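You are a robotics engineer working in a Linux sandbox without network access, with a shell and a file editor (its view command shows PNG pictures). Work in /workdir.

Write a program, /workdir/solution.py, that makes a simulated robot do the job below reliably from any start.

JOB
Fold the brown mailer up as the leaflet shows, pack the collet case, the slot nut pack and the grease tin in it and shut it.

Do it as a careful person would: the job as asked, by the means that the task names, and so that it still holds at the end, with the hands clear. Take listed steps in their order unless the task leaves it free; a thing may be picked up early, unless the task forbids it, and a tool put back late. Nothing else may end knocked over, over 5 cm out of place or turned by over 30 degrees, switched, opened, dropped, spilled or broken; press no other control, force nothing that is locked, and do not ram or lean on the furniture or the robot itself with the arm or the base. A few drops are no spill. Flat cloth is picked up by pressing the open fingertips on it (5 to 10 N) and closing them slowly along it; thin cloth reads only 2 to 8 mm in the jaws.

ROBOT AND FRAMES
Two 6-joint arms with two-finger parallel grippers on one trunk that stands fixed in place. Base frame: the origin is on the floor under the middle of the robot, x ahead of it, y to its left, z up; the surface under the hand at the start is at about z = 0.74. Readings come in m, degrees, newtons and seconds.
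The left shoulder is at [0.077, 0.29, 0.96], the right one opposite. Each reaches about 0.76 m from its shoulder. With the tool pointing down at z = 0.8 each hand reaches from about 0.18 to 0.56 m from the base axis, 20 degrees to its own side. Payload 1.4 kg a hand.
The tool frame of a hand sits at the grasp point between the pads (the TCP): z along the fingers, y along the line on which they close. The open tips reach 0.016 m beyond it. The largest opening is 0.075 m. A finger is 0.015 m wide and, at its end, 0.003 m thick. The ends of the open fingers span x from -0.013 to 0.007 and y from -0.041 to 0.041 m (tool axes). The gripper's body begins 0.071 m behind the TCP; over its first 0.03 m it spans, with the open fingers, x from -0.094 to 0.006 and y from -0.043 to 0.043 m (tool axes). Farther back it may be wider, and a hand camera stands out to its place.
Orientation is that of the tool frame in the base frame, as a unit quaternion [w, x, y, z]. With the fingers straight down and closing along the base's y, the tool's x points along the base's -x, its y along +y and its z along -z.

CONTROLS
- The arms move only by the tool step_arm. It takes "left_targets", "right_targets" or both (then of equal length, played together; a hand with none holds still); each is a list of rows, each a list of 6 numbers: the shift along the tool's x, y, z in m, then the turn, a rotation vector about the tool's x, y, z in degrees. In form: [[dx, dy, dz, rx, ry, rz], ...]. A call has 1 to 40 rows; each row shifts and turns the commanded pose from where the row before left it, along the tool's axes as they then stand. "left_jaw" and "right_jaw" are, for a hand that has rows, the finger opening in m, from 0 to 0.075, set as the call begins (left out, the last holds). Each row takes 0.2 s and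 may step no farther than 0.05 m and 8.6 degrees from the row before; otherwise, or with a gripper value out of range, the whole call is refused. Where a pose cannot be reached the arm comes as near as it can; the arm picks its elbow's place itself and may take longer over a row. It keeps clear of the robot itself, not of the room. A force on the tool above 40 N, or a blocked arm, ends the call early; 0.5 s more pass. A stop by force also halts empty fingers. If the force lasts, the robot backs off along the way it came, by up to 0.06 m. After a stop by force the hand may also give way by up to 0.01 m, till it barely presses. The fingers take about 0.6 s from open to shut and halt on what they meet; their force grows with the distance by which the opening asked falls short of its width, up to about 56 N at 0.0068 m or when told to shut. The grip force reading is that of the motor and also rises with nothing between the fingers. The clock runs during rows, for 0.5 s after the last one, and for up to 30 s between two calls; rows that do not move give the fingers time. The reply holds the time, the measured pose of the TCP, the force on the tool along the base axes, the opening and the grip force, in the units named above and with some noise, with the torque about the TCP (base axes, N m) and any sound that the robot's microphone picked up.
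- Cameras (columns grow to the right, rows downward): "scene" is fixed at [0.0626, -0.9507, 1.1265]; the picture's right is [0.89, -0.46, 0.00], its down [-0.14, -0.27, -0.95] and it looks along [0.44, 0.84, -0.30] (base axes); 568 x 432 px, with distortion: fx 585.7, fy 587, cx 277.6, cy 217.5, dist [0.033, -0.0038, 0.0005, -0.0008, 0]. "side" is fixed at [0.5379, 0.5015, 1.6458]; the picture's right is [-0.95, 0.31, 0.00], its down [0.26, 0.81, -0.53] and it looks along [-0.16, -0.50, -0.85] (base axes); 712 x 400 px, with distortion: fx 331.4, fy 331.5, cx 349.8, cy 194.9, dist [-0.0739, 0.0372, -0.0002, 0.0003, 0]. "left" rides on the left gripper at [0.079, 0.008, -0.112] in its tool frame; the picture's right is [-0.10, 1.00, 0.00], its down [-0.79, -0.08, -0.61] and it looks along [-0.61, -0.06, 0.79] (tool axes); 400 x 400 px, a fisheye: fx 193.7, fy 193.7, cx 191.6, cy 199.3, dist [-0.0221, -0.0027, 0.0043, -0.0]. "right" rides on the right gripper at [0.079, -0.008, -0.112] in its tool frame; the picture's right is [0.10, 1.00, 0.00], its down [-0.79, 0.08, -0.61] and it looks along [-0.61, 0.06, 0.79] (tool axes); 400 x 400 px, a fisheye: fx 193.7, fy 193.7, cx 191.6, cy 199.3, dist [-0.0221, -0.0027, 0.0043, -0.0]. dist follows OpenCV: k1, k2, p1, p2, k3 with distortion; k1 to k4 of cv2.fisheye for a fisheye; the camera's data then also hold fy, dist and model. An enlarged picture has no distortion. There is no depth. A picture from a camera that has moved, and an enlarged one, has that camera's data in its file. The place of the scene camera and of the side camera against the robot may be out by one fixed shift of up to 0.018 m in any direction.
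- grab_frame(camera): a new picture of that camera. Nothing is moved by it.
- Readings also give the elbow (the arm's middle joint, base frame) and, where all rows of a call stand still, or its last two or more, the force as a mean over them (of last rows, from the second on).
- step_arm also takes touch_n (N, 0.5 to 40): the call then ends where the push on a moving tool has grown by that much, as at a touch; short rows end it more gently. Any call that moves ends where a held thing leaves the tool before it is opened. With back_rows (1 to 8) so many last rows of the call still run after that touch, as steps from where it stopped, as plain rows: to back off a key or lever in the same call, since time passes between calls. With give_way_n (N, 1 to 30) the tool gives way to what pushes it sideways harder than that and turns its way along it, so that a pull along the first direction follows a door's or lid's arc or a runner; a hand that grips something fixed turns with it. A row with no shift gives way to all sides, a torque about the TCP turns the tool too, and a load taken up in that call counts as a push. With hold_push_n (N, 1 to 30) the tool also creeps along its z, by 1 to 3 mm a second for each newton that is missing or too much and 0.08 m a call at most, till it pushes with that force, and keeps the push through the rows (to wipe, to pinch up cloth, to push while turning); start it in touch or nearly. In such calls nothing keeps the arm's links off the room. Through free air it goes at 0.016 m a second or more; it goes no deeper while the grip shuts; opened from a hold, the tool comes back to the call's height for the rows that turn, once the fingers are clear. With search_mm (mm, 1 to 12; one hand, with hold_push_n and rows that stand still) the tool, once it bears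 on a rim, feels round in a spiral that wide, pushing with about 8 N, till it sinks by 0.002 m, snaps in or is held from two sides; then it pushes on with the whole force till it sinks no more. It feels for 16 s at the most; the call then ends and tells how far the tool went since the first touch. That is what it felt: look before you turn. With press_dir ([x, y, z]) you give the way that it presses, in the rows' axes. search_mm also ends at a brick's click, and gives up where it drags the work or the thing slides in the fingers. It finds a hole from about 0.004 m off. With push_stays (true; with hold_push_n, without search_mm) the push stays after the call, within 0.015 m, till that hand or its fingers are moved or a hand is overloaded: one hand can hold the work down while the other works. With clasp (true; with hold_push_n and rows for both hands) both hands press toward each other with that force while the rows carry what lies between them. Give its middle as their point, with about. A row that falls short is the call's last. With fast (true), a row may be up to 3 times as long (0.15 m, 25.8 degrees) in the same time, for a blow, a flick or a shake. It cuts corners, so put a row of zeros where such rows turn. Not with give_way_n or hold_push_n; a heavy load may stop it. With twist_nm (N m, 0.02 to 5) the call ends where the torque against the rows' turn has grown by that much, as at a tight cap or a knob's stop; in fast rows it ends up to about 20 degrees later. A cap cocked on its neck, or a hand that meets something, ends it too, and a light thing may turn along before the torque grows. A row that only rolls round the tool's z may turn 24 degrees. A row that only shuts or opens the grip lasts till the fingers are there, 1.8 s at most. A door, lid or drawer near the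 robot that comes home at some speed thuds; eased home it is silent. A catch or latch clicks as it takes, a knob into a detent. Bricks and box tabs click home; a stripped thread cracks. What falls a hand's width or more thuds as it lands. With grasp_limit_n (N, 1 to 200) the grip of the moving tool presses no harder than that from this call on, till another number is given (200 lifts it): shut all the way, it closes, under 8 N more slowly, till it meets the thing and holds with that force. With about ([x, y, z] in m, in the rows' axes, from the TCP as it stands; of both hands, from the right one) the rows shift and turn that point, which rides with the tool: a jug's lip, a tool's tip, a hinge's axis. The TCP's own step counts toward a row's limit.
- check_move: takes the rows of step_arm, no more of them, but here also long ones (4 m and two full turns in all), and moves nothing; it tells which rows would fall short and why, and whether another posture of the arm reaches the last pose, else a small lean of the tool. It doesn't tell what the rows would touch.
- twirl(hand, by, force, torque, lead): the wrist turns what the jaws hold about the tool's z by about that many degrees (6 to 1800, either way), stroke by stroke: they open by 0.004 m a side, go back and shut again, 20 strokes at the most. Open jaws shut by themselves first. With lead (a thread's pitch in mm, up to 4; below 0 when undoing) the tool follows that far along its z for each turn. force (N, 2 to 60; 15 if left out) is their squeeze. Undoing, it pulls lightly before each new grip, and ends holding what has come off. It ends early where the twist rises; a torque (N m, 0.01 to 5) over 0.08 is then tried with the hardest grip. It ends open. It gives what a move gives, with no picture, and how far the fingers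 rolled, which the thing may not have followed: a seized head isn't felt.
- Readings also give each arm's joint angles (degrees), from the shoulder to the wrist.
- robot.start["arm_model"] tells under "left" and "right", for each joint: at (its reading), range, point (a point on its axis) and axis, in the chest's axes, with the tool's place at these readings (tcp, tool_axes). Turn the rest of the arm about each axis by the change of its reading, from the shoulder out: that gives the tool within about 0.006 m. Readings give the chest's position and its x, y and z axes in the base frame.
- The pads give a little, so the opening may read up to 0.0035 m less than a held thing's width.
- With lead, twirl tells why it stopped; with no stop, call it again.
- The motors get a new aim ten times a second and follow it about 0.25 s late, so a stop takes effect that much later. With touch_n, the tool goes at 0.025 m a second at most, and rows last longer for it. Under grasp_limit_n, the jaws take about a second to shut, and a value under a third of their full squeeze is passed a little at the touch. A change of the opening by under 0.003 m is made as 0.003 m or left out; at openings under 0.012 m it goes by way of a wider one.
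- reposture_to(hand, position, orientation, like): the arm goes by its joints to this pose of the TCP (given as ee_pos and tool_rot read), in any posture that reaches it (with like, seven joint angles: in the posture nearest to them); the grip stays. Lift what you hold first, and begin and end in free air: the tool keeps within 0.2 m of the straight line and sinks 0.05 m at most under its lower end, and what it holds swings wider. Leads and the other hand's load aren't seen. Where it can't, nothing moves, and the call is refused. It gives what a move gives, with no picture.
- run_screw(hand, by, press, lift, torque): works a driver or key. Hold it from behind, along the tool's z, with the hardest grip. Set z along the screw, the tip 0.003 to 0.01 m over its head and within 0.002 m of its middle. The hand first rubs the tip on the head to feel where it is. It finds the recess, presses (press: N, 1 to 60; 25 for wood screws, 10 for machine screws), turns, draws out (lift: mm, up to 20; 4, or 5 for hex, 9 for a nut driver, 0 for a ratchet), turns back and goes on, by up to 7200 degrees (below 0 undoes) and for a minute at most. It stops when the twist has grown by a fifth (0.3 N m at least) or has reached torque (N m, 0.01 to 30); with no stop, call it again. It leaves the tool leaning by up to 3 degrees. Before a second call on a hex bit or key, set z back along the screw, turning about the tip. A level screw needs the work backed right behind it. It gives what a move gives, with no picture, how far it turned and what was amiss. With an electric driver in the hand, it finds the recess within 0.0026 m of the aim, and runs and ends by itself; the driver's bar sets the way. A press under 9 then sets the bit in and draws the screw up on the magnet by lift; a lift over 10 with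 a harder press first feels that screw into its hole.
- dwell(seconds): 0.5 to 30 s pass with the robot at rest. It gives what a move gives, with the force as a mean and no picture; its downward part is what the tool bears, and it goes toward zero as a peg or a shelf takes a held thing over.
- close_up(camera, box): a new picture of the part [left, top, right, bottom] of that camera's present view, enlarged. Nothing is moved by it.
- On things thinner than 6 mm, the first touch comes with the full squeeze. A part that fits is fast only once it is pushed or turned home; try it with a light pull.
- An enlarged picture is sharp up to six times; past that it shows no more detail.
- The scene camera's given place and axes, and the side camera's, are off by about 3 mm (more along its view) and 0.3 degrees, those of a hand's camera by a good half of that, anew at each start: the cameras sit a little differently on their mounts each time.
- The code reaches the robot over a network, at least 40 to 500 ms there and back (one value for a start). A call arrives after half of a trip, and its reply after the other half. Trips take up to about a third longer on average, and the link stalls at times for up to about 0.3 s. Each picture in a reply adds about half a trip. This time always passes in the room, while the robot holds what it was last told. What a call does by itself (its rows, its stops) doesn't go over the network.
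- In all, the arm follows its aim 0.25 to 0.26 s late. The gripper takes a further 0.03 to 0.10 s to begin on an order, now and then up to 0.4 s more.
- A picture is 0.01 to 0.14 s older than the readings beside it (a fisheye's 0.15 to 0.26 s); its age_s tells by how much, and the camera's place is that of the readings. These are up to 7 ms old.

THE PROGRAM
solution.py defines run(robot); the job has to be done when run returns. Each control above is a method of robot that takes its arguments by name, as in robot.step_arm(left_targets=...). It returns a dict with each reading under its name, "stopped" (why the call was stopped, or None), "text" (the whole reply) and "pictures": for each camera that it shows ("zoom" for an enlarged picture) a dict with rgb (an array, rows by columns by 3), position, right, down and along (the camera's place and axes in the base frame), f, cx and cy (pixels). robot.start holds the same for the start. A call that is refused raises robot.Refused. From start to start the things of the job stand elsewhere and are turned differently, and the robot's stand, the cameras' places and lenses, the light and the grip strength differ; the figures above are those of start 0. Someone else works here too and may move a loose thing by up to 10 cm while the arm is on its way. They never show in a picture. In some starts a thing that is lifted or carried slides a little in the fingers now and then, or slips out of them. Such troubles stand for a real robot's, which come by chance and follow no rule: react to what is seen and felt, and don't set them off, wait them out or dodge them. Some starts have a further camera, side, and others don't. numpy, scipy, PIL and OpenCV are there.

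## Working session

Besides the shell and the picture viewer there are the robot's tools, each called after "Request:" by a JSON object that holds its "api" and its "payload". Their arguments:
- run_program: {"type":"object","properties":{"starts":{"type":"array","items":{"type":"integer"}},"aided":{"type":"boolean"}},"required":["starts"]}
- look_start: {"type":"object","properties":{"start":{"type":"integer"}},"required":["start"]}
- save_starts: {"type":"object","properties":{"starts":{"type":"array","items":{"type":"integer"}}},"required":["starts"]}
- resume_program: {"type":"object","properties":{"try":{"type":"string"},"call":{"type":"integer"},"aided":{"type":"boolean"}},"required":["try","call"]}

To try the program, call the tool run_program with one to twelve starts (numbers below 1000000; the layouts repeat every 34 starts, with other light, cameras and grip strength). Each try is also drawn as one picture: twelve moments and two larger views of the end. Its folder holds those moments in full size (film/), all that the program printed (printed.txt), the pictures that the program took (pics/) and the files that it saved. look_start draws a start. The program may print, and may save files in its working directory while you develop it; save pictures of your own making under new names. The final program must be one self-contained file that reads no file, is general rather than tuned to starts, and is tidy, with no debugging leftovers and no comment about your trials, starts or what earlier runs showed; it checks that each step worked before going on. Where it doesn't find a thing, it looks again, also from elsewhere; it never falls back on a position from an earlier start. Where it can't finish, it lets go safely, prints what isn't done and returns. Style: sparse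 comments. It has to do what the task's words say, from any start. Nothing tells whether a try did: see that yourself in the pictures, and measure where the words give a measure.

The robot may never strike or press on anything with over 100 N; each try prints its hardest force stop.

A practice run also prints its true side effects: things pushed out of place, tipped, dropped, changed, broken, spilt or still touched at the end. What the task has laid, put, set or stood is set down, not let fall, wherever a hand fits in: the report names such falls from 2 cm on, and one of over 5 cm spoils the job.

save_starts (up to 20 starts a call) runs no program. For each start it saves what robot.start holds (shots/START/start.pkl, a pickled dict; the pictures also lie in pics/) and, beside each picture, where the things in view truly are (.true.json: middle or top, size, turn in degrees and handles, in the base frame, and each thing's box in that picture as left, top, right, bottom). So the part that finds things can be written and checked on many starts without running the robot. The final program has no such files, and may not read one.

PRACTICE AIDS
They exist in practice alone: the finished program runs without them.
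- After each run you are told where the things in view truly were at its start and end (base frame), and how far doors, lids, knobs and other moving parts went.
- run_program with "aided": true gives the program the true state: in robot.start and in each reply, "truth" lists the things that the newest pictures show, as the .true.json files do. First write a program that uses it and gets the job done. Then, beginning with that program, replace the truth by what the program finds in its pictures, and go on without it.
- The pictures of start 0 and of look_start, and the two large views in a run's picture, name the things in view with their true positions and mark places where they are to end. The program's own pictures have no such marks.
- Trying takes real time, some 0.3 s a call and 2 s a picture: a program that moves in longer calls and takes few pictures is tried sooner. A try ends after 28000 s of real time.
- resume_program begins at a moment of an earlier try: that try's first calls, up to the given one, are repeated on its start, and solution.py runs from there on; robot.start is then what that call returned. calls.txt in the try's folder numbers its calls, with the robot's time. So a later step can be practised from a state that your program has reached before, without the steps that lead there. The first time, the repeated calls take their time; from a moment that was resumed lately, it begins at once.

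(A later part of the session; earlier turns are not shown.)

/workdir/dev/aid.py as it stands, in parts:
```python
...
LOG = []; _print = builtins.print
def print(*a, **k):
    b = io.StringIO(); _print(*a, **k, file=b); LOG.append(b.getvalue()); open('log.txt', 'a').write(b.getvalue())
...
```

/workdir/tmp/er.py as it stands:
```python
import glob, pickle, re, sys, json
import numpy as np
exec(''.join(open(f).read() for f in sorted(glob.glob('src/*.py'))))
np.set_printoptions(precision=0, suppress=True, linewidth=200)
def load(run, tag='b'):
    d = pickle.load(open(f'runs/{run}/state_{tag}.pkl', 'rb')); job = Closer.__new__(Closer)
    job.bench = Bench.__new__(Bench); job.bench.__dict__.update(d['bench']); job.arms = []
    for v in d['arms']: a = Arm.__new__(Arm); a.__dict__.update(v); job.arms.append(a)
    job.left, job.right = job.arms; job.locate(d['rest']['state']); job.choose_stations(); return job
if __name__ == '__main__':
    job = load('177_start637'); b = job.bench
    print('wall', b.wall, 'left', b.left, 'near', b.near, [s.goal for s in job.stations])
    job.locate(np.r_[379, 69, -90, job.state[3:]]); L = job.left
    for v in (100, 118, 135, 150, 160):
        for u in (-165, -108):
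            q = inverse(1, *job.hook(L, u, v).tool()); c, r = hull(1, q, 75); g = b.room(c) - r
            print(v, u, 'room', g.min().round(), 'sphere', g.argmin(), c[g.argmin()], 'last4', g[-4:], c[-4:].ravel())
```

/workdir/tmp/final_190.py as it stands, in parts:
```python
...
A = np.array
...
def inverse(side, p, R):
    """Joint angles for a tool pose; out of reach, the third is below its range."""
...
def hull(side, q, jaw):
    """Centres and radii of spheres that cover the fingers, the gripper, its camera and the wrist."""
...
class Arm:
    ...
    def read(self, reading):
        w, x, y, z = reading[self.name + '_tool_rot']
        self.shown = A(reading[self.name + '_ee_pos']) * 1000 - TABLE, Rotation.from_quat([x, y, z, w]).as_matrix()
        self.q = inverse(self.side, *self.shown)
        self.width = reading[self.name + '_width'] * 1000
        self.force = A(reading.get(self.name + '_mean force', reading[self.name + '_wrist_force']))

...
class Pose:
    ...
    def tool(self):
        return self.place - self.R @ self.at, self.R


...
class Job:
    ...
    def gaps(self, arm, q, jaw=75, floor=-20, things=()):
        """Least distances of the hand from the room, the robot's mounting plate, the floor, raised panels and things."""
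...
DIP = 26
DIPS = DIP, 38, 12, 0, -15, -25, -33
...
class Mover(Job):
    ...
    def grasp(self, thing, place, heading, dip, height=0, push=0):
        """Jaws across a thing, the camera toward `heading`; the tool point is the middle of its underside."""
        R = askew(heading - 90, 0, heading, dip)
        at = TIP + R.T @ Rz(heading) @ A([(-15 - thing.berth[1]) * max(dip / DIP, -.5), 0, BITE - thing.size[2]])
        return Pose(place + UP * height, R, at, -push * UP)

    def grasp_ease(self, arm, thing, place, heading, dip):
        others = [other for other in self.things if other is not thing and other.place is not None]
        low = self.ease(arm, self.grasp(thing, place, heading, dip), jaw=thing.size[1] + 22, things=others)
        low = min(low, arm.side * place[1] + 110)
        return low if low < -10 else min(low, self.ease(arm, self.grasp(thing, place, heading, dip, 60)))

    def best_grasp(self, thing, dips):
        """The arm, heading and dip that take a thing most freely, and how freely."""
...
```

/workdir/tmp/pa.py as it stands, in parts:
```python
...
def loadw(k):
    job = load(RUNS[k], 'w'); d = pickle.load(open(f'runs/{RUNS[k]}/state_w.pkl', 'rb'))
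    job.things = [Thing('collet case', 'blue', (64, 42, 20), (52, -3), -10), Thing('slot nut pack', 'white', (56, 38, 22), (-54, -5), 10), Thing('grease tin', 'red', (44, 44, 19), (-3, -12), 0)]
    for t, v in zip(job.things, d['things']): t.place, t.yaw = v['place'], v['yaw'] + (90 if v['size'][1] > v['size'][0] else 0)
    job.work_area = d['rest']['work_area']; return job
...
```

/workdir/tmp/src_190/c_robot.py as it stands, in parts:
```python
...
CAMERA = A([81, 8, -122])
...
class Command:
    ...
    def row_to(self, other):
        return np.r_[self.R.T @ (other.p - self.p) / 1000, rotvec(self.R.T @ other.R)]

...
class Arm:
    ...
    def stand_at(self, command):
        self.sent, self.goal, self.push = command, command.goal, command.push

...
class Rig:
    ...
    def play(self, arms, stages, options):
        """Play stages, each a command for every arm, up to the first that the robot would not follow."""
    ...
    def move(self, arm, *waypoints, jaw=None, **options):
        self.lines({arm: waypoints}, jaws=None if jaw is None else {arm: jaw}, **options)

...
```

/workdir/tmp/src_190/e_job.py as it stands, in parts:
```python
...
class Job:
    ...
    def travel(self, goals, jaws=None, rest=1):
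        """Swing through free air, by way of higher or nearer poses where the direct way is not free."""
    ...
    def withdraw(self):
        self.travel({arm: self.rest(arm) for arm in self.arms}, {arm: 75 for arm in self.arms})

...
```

```bash
cd /workdir && cat dev/x12.py dev/b.sh dev/strip.py; cat dev/aid.py | head -80; cat tmp/pa.py; cat tmp/pd.py
```

```text
def run(robot):
    c = A(next(t for t in robot.start['truth'] if t['name'] == 'brown mailer')['centre'][:2]) * 1000
    cases = {(367, -35): (2, (194, 250), 180, False), (261, -83): (2, (190, 286), 180, False), (347, -20): (1, (214, -400), 101, False), (283, -72): (0, (195, -510), 168, True)}
    i, xy, turn, ends = cases[min(cases, key=lambda k: np.linalg.norm(c - k))]
    job = play(robot, 'sa'); t = job.things[i]
    try:
        held = job.pick_up(t, (-33,), 40, False, -10) or job.pick_up(t, (-33,), 40, True, -10)
        arm, heading, dip = held; spot = A([*xy, 0.])
        if not t.round: turn = max((turn, turn + 90, turn - 90, turn + 180), key=lambda h: job.grasp_ease(arm, t, spot, h, dip) - 100 * (abs(wrap(2 * (h - turn))) > 90) * (ends == (t.size[1] > t.size[0])))
        print('held', arm.name, heading, dip, 'to', spot, turn, job.grasp_ease(arm, t, spot, turn, dip))
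        job.carry(arm, t, job.grasp(t, spot, turn, dip, 40), job.grasp(t, spot, turn, dip, 12), speed=60); job.put_down(arm, t, dip); job.find(t, arm); job.withdraw()
        print('=== placed', t.place, t.yaw)
        for k in range(4):
            held = job.pick_up(t, (DIP,), 45)
            if held: print('=== held with the usual grasp', held[1:], held[0].width); job.put_down(held[0], t, DIP); break
            job.park(t, job.work_area, job.work_area); print('=== parked', t.place, t.yaw)
    except Exception as e:
        import traceback; print('FAILED', repr(e), [(f.name, f.lineno) for f in traceback.extract_tb(e.__traceback__)][1:])
    _print(''.join(l for l in LOG if l.startswith(('===', 'held', 'FAILED', 'picking')) or 'stopped' in l))
#!/bin/bash
cd /workdir; cat src/*.py dev/aid.py "$@" > solution.py; python3 -m py_compile solution.py && echo ok
import glob, re
s = ''.join(open(f).read() for f in sorted(glob.glob('/workdir/src/*.py')))
s = ''.join(l for l in s.splitlines(True) if not re.match(r'\s*tell\(', l))
assert 'tell(' not in s
open('/workdir/solution.py', 'w').write(s); compile(s, 'solution.py', 'exec'); print('final', s.count('\n'), 'lines')


# ---------------------------------------------------------------- practice aids
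import pickle, json, time
np.set_printoptions(precision=1, suppress=True, linewidth=200)
SHORT = {'front wall': 'front', 'back wall': 'back', 'lid': 'lid', 'tuck flap': 'tuck'}
for _w, _e in (('left', 'L'), ('right', 'R')):
    SHORT.update({f'{_w} front ear': 'front ear' + _e, f'{_w} back ear': 'back ear' + _e, f'{_w} lid wing': 'wing' + _e,
                  f'{_w} outer wall': 'outer' + _e, f'{_w} wall top': 'top' + _e, f'{_w} inner wall': 'inner' + _e})
def true_state(reading):
    th = {t['name']: t for t in reading.get('truth', [])}; m = th.get('brown mailer')
    ang = {SHORT[n[13:]]: t['now'] for n, t in th.items() if 'now' in t and n[13:] in SHORT}
    if m is None: return None, None, ang, th
    c = A(m['centre']) * 1000 - TABLE; yaw = m['yaw']; fr = panel_frames(ang); num = 0
    for n, t in th.items():
        k = SHORT.get(n[13:])
        if k and 'pivot' in t and k[:3] in ('out', 'top') and (k[0] == 'o' or 'outer' + k[-1] in ang):
            R, s = fr[k]; l = R @ [*PANELS[k][1], 0] + s; d = A(t['pivot']) * 1000 - TABLE - c
            num += complex(d[0], d[1]) * complex(l[0], l[1]).conjugate()
    if abs(num) > 1e4: yaw = yaw + np.clip(wrap(np.degrees(np.angle(num)) - yaw), -.5, .5)
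    B = Rz(yaw); loc = lambda n, k: (A(th['brown mailer ' + n][k]) * 1000 - TABLE - A([c[0], c[1], 0])) @ B
    for w, sg in (('back', 1), ('front', -1)):
        for e in ('left', 'right'):
            if w not in ang and f'brown mailer {e} {w} ear' in th:
                a = A(th[f'brown mailer {e} {w} ear']['axis']) @ B * (1 if e == 'left' else -1); ang[w] = np.degrees(np.arctan2(a[2] * sg, a[1]))
    for e in ('left', 'right'):
        if f'brown mailer {e} lid wing' in th:
            a = A(th[f'brown mailer {e} lid wing']['axis']) @ B * (1 if e == 'left' else -1); tot = np.degrees(np.arctan2(a[2], a[1]))
            if 'back' in ang and 'lid' not in ang: ang['lid'] = wrap(tot - ang['back'])
            if 'lid' in ang and 'back' not in ang: ang['back'] = wrap(tot - ang['lid'])
    return c, yaw, dict(sorted(ang.items(), key=lambda i: NAMES.index(i[0]))), th
def tell(job, tag='', arm=None, at=TIP, last={}):
    c, yaw, ang, th = true_state(job.rig.reading); s = ''
    if arm is not None: s = f' at {job.local(arm, A(at, float)).round().astype(int)} F {(-arm.force @ job.axes * [arm.side, 1, 1]).round().astype(int)} w{arm.width:.1f}'
    print(f'[{job.rig.n}] {tag}{s} |', '' if c is None else f'{c[0]:.0f},{c[1]:.0f} y{yaw:.1f} t{th["brown mailer"]["tilt"]}',
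          ' '.join(f"{k.replace('front ear', 'fe').replace('back ear', 'be')}={v:.0f}" for k, v in ang.items() if abs(v - last.get(k, 0)) > 1.2)); last.update({k: v for k, v in ang.items() if abs(v - last.get(k, 0)) > 1.2})
def see(job):
    c, yaw, ang, th = true_state(job.rig.reading)
    if c is not None: job.centre, job.axes = A([c[0], c[1], 0]), Rz(yaw)
    job.angles.update(ang)
    for t in job.things:
        if t.name in th: t.place, t.yaw = (A(th[t.name]['centre']) * 1000 - TABLE) * [1, 1, 0], th[t.name]['yaw']
def where(job):
    c, yaw, ang, th = true_state(job.rig.reading); c, B = (job.centre, job.axes) if c is None else (c * [1, 1, 0], Rz(yaw))
    return {t.name[:4]: ((((A(th[t.name]['centre']) * 1000 - TABLE) - c) @ B).round().astype(int).tolist(), th[t.name]['tilt']) for t in job.things if t.name in th}
_call = Rig.call; NEAR = []; JOB = []
_row = Arm.row
def _watched(self, q, *a):
    if JOB and JOB[0].bench:
        c, r = hull(self.side, q + self.fix[:6], self.jaw); g = JOB[0].bench.room(c) - r; NEAR.append((g.min(), self.name, g.argmin()))
    return _row(self, q, *a)
Arm.row = _watched
def _counted(self, control, **k):
    r = _call(self, control, **k); self.n += 1
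    if 'left_ee_pos' in r: self.reading = r
    if NEAR:
        g, name, i = min(NEAR); NEAR.clear()
        if g < 6: print(f'  [{self.n}] near {name} sphere {i} {g:.0f}')
    if r.get('stopped'): print(f'  [{self.n}] stopped:', r['stopped'][:110])
    odd = [l for l in r.get('text', '').split('\n') if l.strip() and not l.startswith(('t:', 'left_', 'right_', 'chest', 'left joints allow', 'right joints allow', 'truth', 'stops so far'))]
    if odd and control not in ('close_up', 'grab_frame') and not r.get('stopped') and (control != 'check_move' or 'fall short' in r['text'] or 'heard' in r['text']): print(f'  [{self.n}] text:', ' / '.join(odd).replace('out of reach, approached as far as the arm can', 'short')[:200])
    snd = [l for l in r.get('text', '').split('\n') if re.search('click|sound|thud|hear', l)]
    if snd and r.get('stopped'): print(f'  [{self.n}] SOUND', snd[0][:100])
    self.bad += bool(r.get('stopped') or 'out of reach' in r.get('text', '') or 'fall short' in r.get('text', ''))
    if self.bad > 14: raise SystemExit
    return r
Rig.call = _counted; Rig.n = 0; Rig.bad = 0
def snap(job, cam='scene', P=(0, 30, 50), half=170, name=None):
    c = job.cams.get(cam) or job.cams['scene']; cam = cam if cam in job.cams else 'scene'
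    d = (job.centre + job.axes @ A(P, float) + TABLE) / 1000 - c['position']; z = d @ c['along']
    x = d @ c['right'] / z * c['f'] + c['cx']; y = d @ c['down'] / z * c['f'] + c['cy']; r = half / 1000 / z * c['f']; H, W = c['rgb'].shape[:2]
    im = job.rig.call('close_up', camera=cam, box=[int(max(0, x - r)), int(max(0, y - r * .75)), int(min(W, x + r)), int(min(H, y + r * .75))])['pictures']['zoom']['rgb']
    job.snaps.append(cv2.putText(cv2.resize(im, (480, 360), interpolation=cv2.INTER_AREA), f'{job.rig.n} {name or ""}', (4, 16), 0, .55, (255, 255, 0), 1))
    S = job.snaps + [job.snaps[0] * 0] * (-len(job.snaps) % 3)
    cv2.imwrite('snaps.png', np.vstack([np.hstack(S[i:i + 3]) for i in range(0, len(S), 3)])[..., ::-1])
def save(job, tag):
    d = dict(arms=[{k: v for k, v in a.__dict__.items() if k != 'sent'} for a in job.arms], things=[t.__dict__ for t in job.things], bench=job.bench.__dict__, n=job.rig.n, cams=job.cams,
             rest={k: v for k, v in job.__dict__.items() if k in ('state', 'work_area', 'gauge', 'slips')})
    pickle.dump(d, open(f'state_{tag}.pkl', 'wb')); print(f'== saved {tag} at call {job.rig.n} t={job.rig.reading["t"]:.0f}')
def begin(robot, run=None, tag=None):
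exec(open('tmp/er.py').read().split("if __name__")[0])
def tell(*a, **k): pass
RUNS = {}
for d in sorted(glob.glob('runs/1[5-7][0-9]_start*/state_w.pkl')): RUNS[int(re.findall(r'start(\d+)', d)[0]) % 34] = d.split('/')[1]
def loadw(k):
    job = load(RUNS[k], 'w'); d = pickle.load(open(f'runs/{RUNS[k]}/state_w.pkl', 'rb'))
    job.things = [Thing('collet case', 'blue', (64, 42, 20), (52, -3), -10), Thing('slot nut pack', 'white', (56, 38, 22), (-54, -5), 10), Thing('grease tin', 'red', (44, 44, 19), (-3, -12), 0)]
    for t, v in zip(job.things, d['things']): t.place, t.yaw = v['place'], v['yaw'] + (90 if v['size'][1] > v['size'][0] else 0)
    job.work_area = d['rest']['work_area']; return job
if __name__ == '__main__':
    print(len(RUNS), RUNS[1])
    job = loadw(1); b = job.bench; print(b.near, b.wall, b.corner, b.axes[0], b.right)
    t = job.things[1]; job.things[0].place = job.centre.copy(); t.place, t.yaw = A([215, -422, 0.]), 99
    for ends in (False, True):
        t.name_sides(ends)
        for h in (t.yaw % 360, (t.yaw + 180) % 360):
            print(ends, h, [round(job.grasp_ease(job.right, t, t.place, h, d)) for d in DIPS], DIPS)
    t.name_sides(False)
    for y in range(-480, -150, 40):
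        print(y, ' | '.join(' '.join(f'{job.grasp_ease(job.right, t, A([x, y, 0.]), h, DIP):4.0f}' for h in (145, 180, 215, 250)) + f' w{job.work_area[tuple(cells(A([x, y, 0.])))]:3.0f}' for x in range(200, 380, 30)))
exec(open('tmp/pb.py').read().split("if __name__ == '__main__':\n    from coll")[0])
def real_park(job, t, now, later):
    box = {}
    def pick_up(thing, dips, height, by_ends=False, least=3):
        thing.name_sides(by_ends); g, e = job.best_grasp(thing, dips)
        return g if e >= least else None
    def carry(arm, thing, *way, **k): box['p'] = way[-1]
    def put_down(arm, thing, dip): R = box['p'].R; thing.place, thing.yaw = box['p'].place * (1, 1, 0), np.degrees(np.arctan2(R[1, 0], R[0, 0]))
    job.pick_up, job.carry, job.put_down, job.find = pick_up, carry, put_down, lambda *a: None
    try: job.park(t, now, later)
    except Trouble as e: return 'reach' if 'reach' in str(e) else 'noroom'
def one(seed):
    job, t, k = case(seed)
    if seed >= 100000: t.yaw = np.random.default_rng(seed + 7).uniform(0, 180)
    p, yaw = t.place, t.yaw; t0 = time.time()
    return seed, k, t.name[:4], p[:2], round(yaw % 180), chain(job, t, real_park), round(time.time() - t0, 1)
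if __name__ == '__main__':
    from collections import Counter
    with Pool(2) as P: R = P.map(one, range(int(sys.argv[1]), int(sys.argv[2])), 4)
    print(Counter(r[5].split()[0] for r in R), 'slowest', max(r[6] for r in R))
    for r in sorted(R, key=lambda r: r[1]):
        if not r[5].startswith('ok'): print(*r)
```

```bash
cd /workdir && cat src/a_geom.py
```

```text
"""Fold the roll-end mailer, pack the three things in it and shut it.

Lengths are in mm and angles in degrees; world z is 0 on the table top.
"""
import re
from contextlib import suppress
from functools import partial
from itertools import product

import cv2
import numpy as np
from scipy.ndimage import map_coordinates
from scipy.optimize import least_squares
from scipy.spatial.transform import Rotation

A = np.array
TABLE = A([0, 0, 740.])
UP = A([0, 0, 1.])


class Trouble(Exception):
    """A move or a step has gone wrong."""


# ---------------------------------------------------------------- geometry
def sin(a):
    return np.sin(np.radians(a))


def cos(a):
    return np.cos(np.radians(a))


def unit(v):
    return A(v, float) / np.linalg.norm(v)


def wrap(a):
    return (a + 180) % 360 - 180


def rot(v):
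    return cv2.Rodrigues(np.radians(A(v, float)))[0]


def rotvec(R):
    return np.degrees(Rotation.from_matrix(R).as_rotvec())


def Rx(a):
    return rot([a, 0, 0])


def Ry(a):
    return rot([0, a, 0])


def Rz(a):
    return rot([0, 0, a])


def aim(z, x):
    """Tool orientation with the fingers along z and the camera toward x."""
    z = unit(z)
    x = unit(x - z * np.dot(x, z))
    return np.c_[x, np.cross(z, x), z]


# ---------------------------------------------------------------- arm kinematics
LEFT, RIGHT = 1, -1
DOWN = np.diag([-1., 1, -1])
FLANGE = A([[0, 0, 1.], [0, 1, 0], [-1, 0, 0]])
WRIST = A([44, 0, 166.5])
LOW = A([-148, -88, 16, -88, 2, -118.])
HIGH = A([173, 118, 175, 88, 178, 118.])
STIFFNESS = A([80, 80, 80, 10, 10, 10.]) * 1000 * np.pi / 180


def forward(side, q):
    """Tool place and orientation, and a point and the axis of each joint."""
    p = A([60, 300 * side, 220.])
    points, axes = [p], [-side * UP]
    R = Rz(-side * q[0])
    for link, bend in (((20, 0, 0), q[1]), ((0, 0, 264), q[2] - 90), ((245, 0, 60), q[3])):
        p = p + R @ link
        points.append(p)
        axes.append(R[:, 1])
        R = R @ Ry(bend)
    p = p + R[:, 0] * 74
    axes.append(side * R[:, 2])
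    R = R @ Rz(side * (q[4] - 90))
    axes.append(-side * R[:, 0])
    R = R @ Rx(-side * q[5]) @ FLANGE
    return p + R @ WRIST, R, A(points + [p, p]), A(axes)


def inverse(side, p, R):
    """Joint angles for a tool pose; out of reach, the third is below its range."""
    w = p - R @ WRIST - [60, 300 * side, 220]
    turn = np.degrees(np.arctan2(w[1], w[0]))
    M = Rz(-turn) @ R @ FLANGE.T
    pitch = np.arctan2(-M[2, 0], M[0, 0])
    r, z = np.hypot(w[0], w[1]) - 20 - 74 * np.cos(pitch), w[2] + 74 * np.sin(pitch)
    upper, lower = 264, np.hypot(245, 60)
    c = (r * r + z * z - upper ** 2 - lower ** 2) / (2 * upper * lower)
    elbow = np.arccos(np.clip(c, -1, 1))
    q2 = np.arctan2(r, z) - np.arctan2(lower * np.sin(elbow), upper + lower * np.cos(elbow))
    q3 = elbow + np.arctan2(60, 245)
    q = np.degrees([0, q2, q3, pitch - q2 - q3 + np.pi / 2, np.pi / 2 + side * np.arcsin(np.clip(M[1, 0], -1, 1)),
                    -side * np.arctan2(-M[1, 2], M[1, 1])])
    q[0] = -side * turn
    if c > 1:
        q[2] -= 20 * (c - 1)
    return q


def in_range(side, q, at):
    """Joint angles with the wrist's within their ranges; the others keep the tool point `at` in its place."""
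    p, R = forward(side, q)[:2]
    place, q = p + R @ at, np.r_[q[:3], np.clip(q, LOW, HIGH)[3:]]
    for _ in range(3):
        p, R, points, axes = forward(side, q)
        miss = place - p - R @ at
        if miss @ miss > .01:
            q[:3] += np.degrees(np.linalg.lstsq(np.cross(axes, p + R @ at - points)[:3].T, miss, rcond=.05)[0])
    return q


def leeway(q):
    """Degrees left to the nearest joint limit or to the stretched arm."""
    return min((q - LOW).min(), (HIGH - q).min(), q[2] - 24)


def hull(side, q, jaw):
    """Centres and radii of spheres that cover the fingers, the gripper, its camera and the wrist."""
    p, R, points, axes = forward(side, q)
    y = jaw / 2
    half = A([(0, y, 10, 8), (-18, y + 4, -8, 10), (-45, y + 5, -26, 12), (-82, 34, -62, 22), (-10, 32, -70, 18)])
    hand = np.vstack([half, half * (1, -1, 1, 1), (81, 8 * side, -122, 26), (-44, 0, -125, 36)])
    wrist = points[4], points[4] + side * axes[4] * 80, points[3], (2 * points[3] + points[2]) / 3
    return np.vstack([p + hand[:, :3] @ R.T, wrist]), np.r_[hand[:, 3], 42, 52, 48, 36]


def lean(toward, tilt, camera):
    """Fingers down, the wrist tilted toward one compass angle and the camera turned toward another."""
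    return rot(tilt * A([-sin(toward), cos(toward), 0])) @ Rz(camera + 180) @ DOWN


def askew(outward, tilt, camera, dip):
    """Jaws along a compass direction and tilted that way, then dipped toward the camera."""
    return rot(dip * A([-sin(camera), cos(camera), 0])) @ lean(outward, tilt, camera)


def fingertip(R, way, jaw):
    """Lower corner of the pad of that finger which lies toward `way`."""
    return A([6, np.sign(R[:, 1] @ way) * jaw / 2, 16])
```

```bash
cd /workdir
sed -n 80,140p dev/aid.py; cat > tmp/q1.py <<'E'
exec(open('tmp/pa.py').read().split("if __name__ == '__main__':\n    print(len")[0])
job = loadw(4); b = job.bench; print(b.near, b.wall, b.left)
t = job.things[2]; t.place = A([182, 410, 0.])
for o in job.things[:2]: o.place = job.centre.copy()
for dips in ((DIP,), DIPS):
    (arm, h, d), e = job.best_grasp(t, dips); print(arm.name, h, d, e)
    for z in (60, 22, 0):
        p, R = job.grasp(t, t.place, h, d, z).tool(); q = inverse(1, p, R); print(z, q.round(), job.gaps(arm, q, jaw=66).round(), hull(1, q, 66)[0].round().tolist())
for d in DIPS: print(d, [round(job.grasp_ease(job.left, t, t.place, h, d)) for h in range(60, 301, 20)])
E
python3 tmp/q1.py
```

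```text
def begin(robot, run=None, tag=None):
    st = robot.start
    if run: robot.start = pickle.load(open('/workdir/shots/9/start.pkl', 'rb'))
    job = Closer(robot); job.rig.reading = st; JOB.append(job); job.snaps = []; job.gauge = np.zeros(3); job.cams = {k: v for k, v in st.get('pictures', {}).items() if k in ('scene', 'side')}
    if run:
        d = pickle.load(open(f'/workdir/runs/{run}/state_{tag}.pkl', 'rb')); job.rig.n = d['n']; job.cams = d['cams']; job.rig.reading = robot.start = st
        for o, v in zip([*job.arms, *job.things], d['arms'] + d['things']): o.__dict__.update(v)
        for a, v in zip(job.arms, d['arms']): a.balance = v.get('balance')
        job.bench = Bench.__new__(Bench); job.bench.__dict__.update(d['bench']); job.__dict__.update(d['rest']); job.locate(job.state); job.choose_stations()
        job.locked = {a for a in job.arms if job.side_angles(a).sum() > 255}
        if 'left_ee_pos' in st:
            for a in job.arms: a.read(st)
    return job
def compare(job, tag='seen'):
    c, yaw, ang, th = true_state(job.rig.reading)
    if c is None: return print(f'[{job.rig.n}] {tag}', job.state[:3], {k: round(v) for k, v in job.angles.items() if abs(v) > 3})
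    e = job.state[:3] - (*c[:2], yaw); e[2] = wrap(e[2])
    print(f'[{job.rig.n}] {tag} {job.state[:3]} err {e}', ' '.join(f"{k.replace('front ear', 'fe').replace('back ear', 'be')}={v:.0f}/{job.angles[k]:.0f}" for k, v in ang.items() if abs(v - job.angles[k]) > 3))
def spy(cls, name, after):
    f = getattr(cls, name)
    def g(self, *a, **k):
        r = f(self, *a, **k); after(self, r, *a); return r
    setattr(cls, name, g)
def _found(job, r, t, arm=None):
    th = true_state(job.rig.reading)[3]
    if arm and t.name in th: print(f'[{job.rig.n}] {t.name[:6]} {t.place[:2]} err {t.place[:2] - A(th[t.name]["centre"][:2]) * 1000} {0 if t.round else wrap(2 * (t.yaw - th[t.name]["yaw"])) / 2:.0f}')
spy(Job, 'inspect', lambda job, r, *a: compare(job)); spy(Mover, 'find', _found)
spy(Mover, 'drag', lambda job, r, c, d, p: tell(job, f'drag {c[0][:, :2].round().astype(int).tolist()} {d} {p[0]} -> {p[-1]}'))
def zoom(job, arm, P, half, size=720):
    c = job.rig.call('grab_frame', camera=arm.name)['pictures'][arm.name]
    d = (job.centre + job.axes @ A(P, float) + TABLE) / 1000 - c['position']; x, y, z = d @ c['right'], d @ c['down'], d @ c['along']
    r = np.hypot(x, y); th = np.arctan2(r, z); u, v = c['cx'] + c['f'] * th * x / r, c['cy'] + c['f'] * th * y / r; h = half / 1000 / np.linalg.norm(d) * c['f']
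    im = job.rig.call('close_up', camera=arm.name, box=[int(max(0, u - h)), int(max(0, v - h)), int(min(400, u + h)), int(min(400, v + h))])['pictures']['zoom']
    job.zooms = getattr(job, 'zooms', []) + [cv2.resize(im['rgb'], (size, size))]; cv2.imwrite('zooms.png', np.hstack(job.zooms)[..., ::-1]); return im
STAGES = dict(s='survey', a='arrange', f='fold_front', b='fold_back', e='fold_ears', w='fold_sides', p='pack', z='shut')
def play(robot, stages='safbewpz', run=None, tag=None, fresh=True):
    import traceback
    job = begin(robot, run, tag)
    try:
        if run and fresh:
            for a in job.arms: a.reset(); a.adrift = True
            job.inspect()
        for k in stages:
            getattr(job, STAGES[k])()
            if k == 's': compare(job); job.choose_stations(); print('stations', *(s.goal for s in job.stations))
            save(job, k)
        if 'z' in stages: job.back_off(); job.withdraw()
    except Exception as e:
        print('FAILED', repr(e), [(f.name, f.lineno) for f in traceback.extract_tb(e.__traceback__)][1:]); tell(job)
    except SystemExit: print('too many stops')
    sys.stdout.flush(); open('log.txt', 'w').write(''.join(LOG)); _print(''.join(LOG[-3:])[-400:])
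    return job
import sys, builtins, io
LOG = []; _print = builtins.print
def print(*a, **k):
    b = io.StringIO(); _print(*a, **k, file=b); LOG.append(b.getvalue()); open('log.txt', 'a').write(b.getvalue())
def follow(job, base={}):
    c, yaw, ang, th = true_state(job.rig.reading); now = A([c[0], c[1], yaw]); base.setdefault('d', job.state[:3] - now)
    job.locate(np.r_[now + base['d'], job.state[3:]])
def fine(job, arm, tag):
    ang = true_state(job.rig.reading)[2]; e = END[arm.side]; o, t, i = (ang.get(k + e, np.nan) for k in SIDE)
140.0 630.0 460.0
left 300 26 -35.3683031699517
60 [-27. -13. 154.  41. 116.  94.] [202. -14.  85. 177.] [[156.0, 389.0, 73.0], [149.0, 394.0, 97.0], [140.0, 407.0, 125.0], [134.0, 425.0, 174.0], [170.0, 367.0, 150.0], [213.0, 422.0, 73.0], [213.0, 431.0, 97.0], [205.0, 445.0, 125.0], [193.0, 459.0, 174.0], [226.0, 399.0, 150.0], [243.0, 288.0, 157.0], [195.0, 388.0, 214.0], [204.0, 372.0, 251.0], [275.0, 408.0, 249.0], [206.0, 373.0, 325.0], [146.0, 343.0, 376.0]]
22 [-27.  -3. 158.  27. 116.  94.] [202. -34.  47. 161.] [[156.0, 389.0, 35.0], [149.0, 394.0, 59.0], [140.0, 407.0, 87.0], [134.0, 425.0, 136.0], [170.0, 367.0, 112.0], [213.0, 422.0, 35.0], [213.0, 431.0, 59.0], [205.0, 445.0, 87.0], [193.0, 459.0, 136.0], [226.0, 399.0, 112.0], [243.0, 288.0, 119.0], [195.0, 388.0, 176.0], [204.0, 372.0, 213.0], [275.0, 408.0, 211.0], [206.0, 373.0, 287.0], [158.0, 350.0, 353.0]]
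0 [-27.   4. 160.  18. 116.  94.] [202. -35.  25. 155.] [[156.0, 389.0, 13.0], [149.0, 394.0, 37.0], [140.0, 407.0, 65.0], [134.0, 425.0, 114.0], [170.0, 367.0, 90.0], [213.0, 422.0, 13.0], [213.0, 431.0, 37.0], [205.0, 445.0, 65.0], [193.0, 459.0, 114.0], [226.0, 399.0, 90.0], [243.0, 288.0, 97.0], [195.0, 388.0, 154.0], [204.0, 372.0, 191.0], [275.0, 408.0, 189.0], [206.0, 373.0, 265.0], [168.0, 354.0, 338.0]]
left 160 -33 17.03231017695527
60 [-14.  26. 129.  54. 108. -30.] [128.  25.  85. 166.] [[198.0, 439.0, 73.0], [223.0, 435.0, 78.0], [253.0, 424.0, 79.0], [300.0, 403.0, 89.0], [246.0, 421.0, 135.0], [175.0, 377.0, 73.0], [197.0, 365.0, 78.0], [227.0, 353.0, 79.0], [276.0, 339.0, 89.0], [224.0, 361.0, 135.0], [193.0, 415.0, 228.0], [290.0, 371.0, 162.0], [311.0, 363.0, 197.0], [380.0, 380.0, 159.0], [346.0, 371.0, 262.0], [294.0, 358.0, 327.0]]
22 [-14.  33. 130.  45. 108. -30.] [128.  24.  47. 165.] [[198.0, 439.0, 35.0], [223.0, 435.0, 40.0], [253.0, 424.0, 41.0], [300.0, 403.0, 51.0], [246.0, 421.0, 97.0], [175.0, 377.0, 35.0], [197.0, 365.0, 40.0], [227.0, 353.0, 41.0], [276.0, 339.0, 51.0], [224.0, 361.0, 97.0], [193.0, 415.0, 190.0], [290.0, 371.0, 124.0], [311.0, 363.0, 159.0], [380.0, 380.0, 121.0], [346.0, 371.0, 224.0], [304.0, 361.0, 296.0]]
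0 [-14.  38. 129.  41. 108. -30.] [128.  17.  25. 165.] [[198.0, 439.0, 13.0], [223.0, 435.0, 18.0], [253.0, 424.0, 19.0], [300.0, 403.0, 29.0], [246.0, 421.0, 75.0], [175.0, 377.0, 13.0], [197.0, 365.0, 18.0], [227.0, 353.0, 19.0], [276.0, 339.0, 29.0], [224.0, 361.0, 75.0], [193.0, 415.0, 168.0], [290.0, 371.0, 102.0], [311.0, 363.0, 137.0], [380.0, 380.0, 99.0], [346.0, 371.0, 202.0], [309.0, 362.0, 278.0]]
26 [-104, -74, -42, -61, -67, -72, -73, -72, -67, -61, -52, -44, -35]
38 [-110, -88, -63, -35, -80, -80, -80, -18, -27, -21, -58, -38, -22]
12 [-93, -53, -12, -42, -39, -36, -36, -36, -39, -42, -46, -50, -54]
0 [-81, -30, -40, -26, -26, -26, -26, -26, -26, -26, -40, -56, -70]
-15 [-55, -62, -34, -8, -20, -26, -26, -26, -26, -21, -34, -62, -80]
-25 [-28, -66, -30, 2, 1, -4, -7, -9, -9, -8, -30, -66, -80]
-33 [-29, -68, -28, 10, 17, 17, 15, 12, 8, 4, -28, -68, -80]
```

```bash
cd /workdir && cat > dev/x13.py <<'E'
def run(robot):
    job = play(robot, 's'); t = job.things[2]; rig = job.rig
    for o in job.things: o.place = None
    out = []
    class Seen(Exception): pass
    def fake(arms, stages, options):
        a = arms[0]
        r = robot.check_move(**{a.name + '_targets': [x[0].row_to(y[0]).tolist() for x, y in zip(stages[:40], stages[1:41])]})
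        out.append((r['text'], [(s[0].p + s[0].R @ (CAMERA * (1, a.side, 1))).round().tolist() for s in stages[::3]]))
        raise Seen
    for xy in ((182, 410), (184, 405), (190, 410)):
        t.place = A([*xy, 0.]); (arm, h, d), e = job.best_grasp(t, DIPS); print('===', xy, arm.name, h, d, e)
        try: job.travel({arm: job.grasp(t, t.place, h, d, 60)}, {arm: 66}, rest=2)
        except Trouble as tr: print('=== travel', tr)
        real = rig.play; rig.play = fake; sent = arm.sent
        try: rig.move(arm, job.grasp(t, t.place, h, d, 22), job.grasp(t, t.place, h, d, 0), speed=30)
        except Seen: print('===', *out[-1])
        rig.play = real; arm.stand_at(sent)
    job.withdraw()
    _print(''.join(LOG[-14:]))
E
bash dev/b.sh dev/x13.py
```

```text
ok
```

Request:
{"api": "run_program", "payload": {"starts": [718]}}

```text
start 718: the program ran to its end; ended at 77 s after 72 calls; force stops 0; side effects: none; picture: runs/191_start718/film.png
truly, at the start (base frame, m): brown mailer middle [0.405, 0.03, 0.741], turned 28.0 degrees; collet case middle [0.373, -0.226, 0.75], turned 2.0 degrees; brown mailer inside top [0.403, 0.033, 0.743], turned 28.0 degrees; slot nut pack middle [0.225, -0.219, 0.751], turned 157.0 degrees; grease tin middle [0.267, 0.38, 0.749], turned -174.0 degrees; brown mailer lid middle [0.33, 0.17, 0.741], turned to -0.0 degrees (shut 90.0, open 0.0); brown mailer left front ear middle [0.342, -0.093, 0.741], turned to -0.0 degrees (shut 90.0, open 0.0); brown mailer left lid wing middle [0.24, 0.124, 0.741], turned to 0.0 degrees (shut 90.0, open 0.0); brown mailer tuck flap middle [0.294, 0.237, 0.741], turned to -0.0 degrees (shut 90.0, open 0.0); brown mailer back wall middle [0.367, 0.101, 0.741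], turned to -0.0 degrees (shut 90.0, open 0.0); brown mailer left inner wall middle [0.246, -0.054, 0.741], turned to 0.0 degrees (shut 90.0, open 0.0); brown mailer left wall top middle [0.272, -0.041, 0.741], turned to 0.0 degrees (shut 90.0, open 0.0); brown mailer left outer wall middle [0.299, -0.027, 0.741], turned to -0.0 degrees (shut 90.0, open 0.0); brown mailer left back ear middle [0.267, 0.046, 0.741], turned to 0.0 degrees (shut 90.0, open 0.0); brown mailer right lid wing middle [0.419, 0.219, 0.741], turned to 0.0 degrees (shut 90.0, open 0.0); brown mailer right back ear middle [0.468, 0.153, 0.741], turned to 0.0 degrees (shut 90.0, open 0.0)
truly, at the end (base frame, m): brown mailer middle [0.405, 0.03, 0.741], turned 28.0 degrees; collet case middle [0.373, -0.226, 0.75], turned 2.0 degrees; brown mailer inside top [0.403, 0.033, 0.743], turned 28.0 degrees; slot nut pack middle [0.225, -0.219, 0.751], turned 157.0 degrees; grease tin middle [0.267, 0.38, 0.749], turned -174.0 degrees; brown mailer tuck flap middle [0.294, 0.237, 0.741], turned to -0.0 degrees (shut 90.0, open 0.0); brown mailer right lid wing middle [0.419, 0.219, 0.741], turned to 0.0 degrees (shut 90.0, open 0.0); brown mailer lid middle [0.33, 0.17, 0.741], turned to -0.0 degrees (shut 90.0, open 0.0); leaflet middle [0.505, -0.482, 0.873], turned -90.0 degrees; brown mailer left lid wing middle [0.24, 0.124, 0.741], turned to 0.0 degrees (shut 90.0, open 0.0); brown mailer right back ear middle [0.468, 0.153, 0.741], turned to 0.0 degrees (shut 90.0, open 0.0); brown mailer back wall middle [0.367, 0.101, 0.741], turned to -0.0 degrees (shut 90.0, open 0.0); brown mailer left front ear middle [0.342, -0.093, 0.741], turned to -0.0 degrees (shut 90.0, open 0.0); brown mailer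 left back ear middle [0.267, 0.046, 0.741], turned to 0.0 degrees (shut 90.0, open 0.0); brown mailer left inner wall middle [0.246, -0.054, 0.741], turned to 0.0 degrees (shut 90.0, open 0.0); brown mailer left wall top middle [0.272, -0.041, 0.741], turned to 0.0 degrees (shut 90.0, open 0.0)
truly, parts that move: brown mailer lid turns from 90 (shut) to 0 (open) degrees: -0 at the start, -0 to -0 on the way, -0 at the end; brown mailer left front ear turns from 90 (shut) to 0 (open) degrees: -0 at the start, -0 to -0 on the way, -0 at the end; brown mailer left lid wing turns from 90 (shut) to 0 (open) degrees: 0 at the start, 0 to 0 on the way, 0 at the end; brown mailer tuck flap turns from 90 (shut) to 0 (open) degrees: -0 at the start, -0 to -0 on the way, -0 at the end; brown mailer back wall turns from 90 (shut) to 0 (open) degrees: -0 at the start, -0 to -0 on the way, -0 at the end; brown mailer left inner wall turns from 90 (shut) to 0 (open) degrees: 0 at the start, 0 to 0 on the way, 0 at the end; brown mailer left wall top turns from 90 (shut) to 0 (open) degrees: 0 at the start, 0 to 0 on the way, 0 at the end; brown mailer left outer wall turns from 90 (shut) to 0 (open) degrees: -0 at the start, -0 to -0 on the way, -0 at the end
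[61] seen [391.8  34.6  28.8] {}
stations [376.  35. -90.] [374.  103.6 -90. ] [390.   47.3 -90. ]
== saved s at call 61 t=66

[61] good [1, 1, 1, 1, 1, 1, 1, 1, 1, 1, 1, 1, 1, 1, 1, 1, 1, 1, 1, 1, 1] |  
[61] seen [391.8  34.6  28.8] {}
stations [376.  35. -90.] [374.  103.6 -90. ] [390.   47.3 -90. ]
== saved s at call 61 t=66
=== (182, 410) left 160 -33 17.03231017695527
=== every row is in reach [[201.0, 422.0, 220.0], [201.0, 422.0, 204.0], [200.0, 422.0, 187.0], [200.0, 422.0, 171.0], [200.0, 422.0, 160.0]]
=== (184, 405) left 160 -33 19.02810707772379
=== every row is in reach [[206.0, 414.0, 222.0], [202.0, 412.0, 202.0], [202.0, 412.0, 186.0], [202.0, 412.0, 169.0], [202.0, 412.0, 158.0]]
=== (190, 410) left 180 -33 22.81127955689874
=== every row is in reach [[207.0, 423.0, 222.0], [204.0, 422.0, 202.0], [203.0, 423.0, 186.0], [203.0, 423.0, 169.0], [207.0, 424.0, 158.0]]
```

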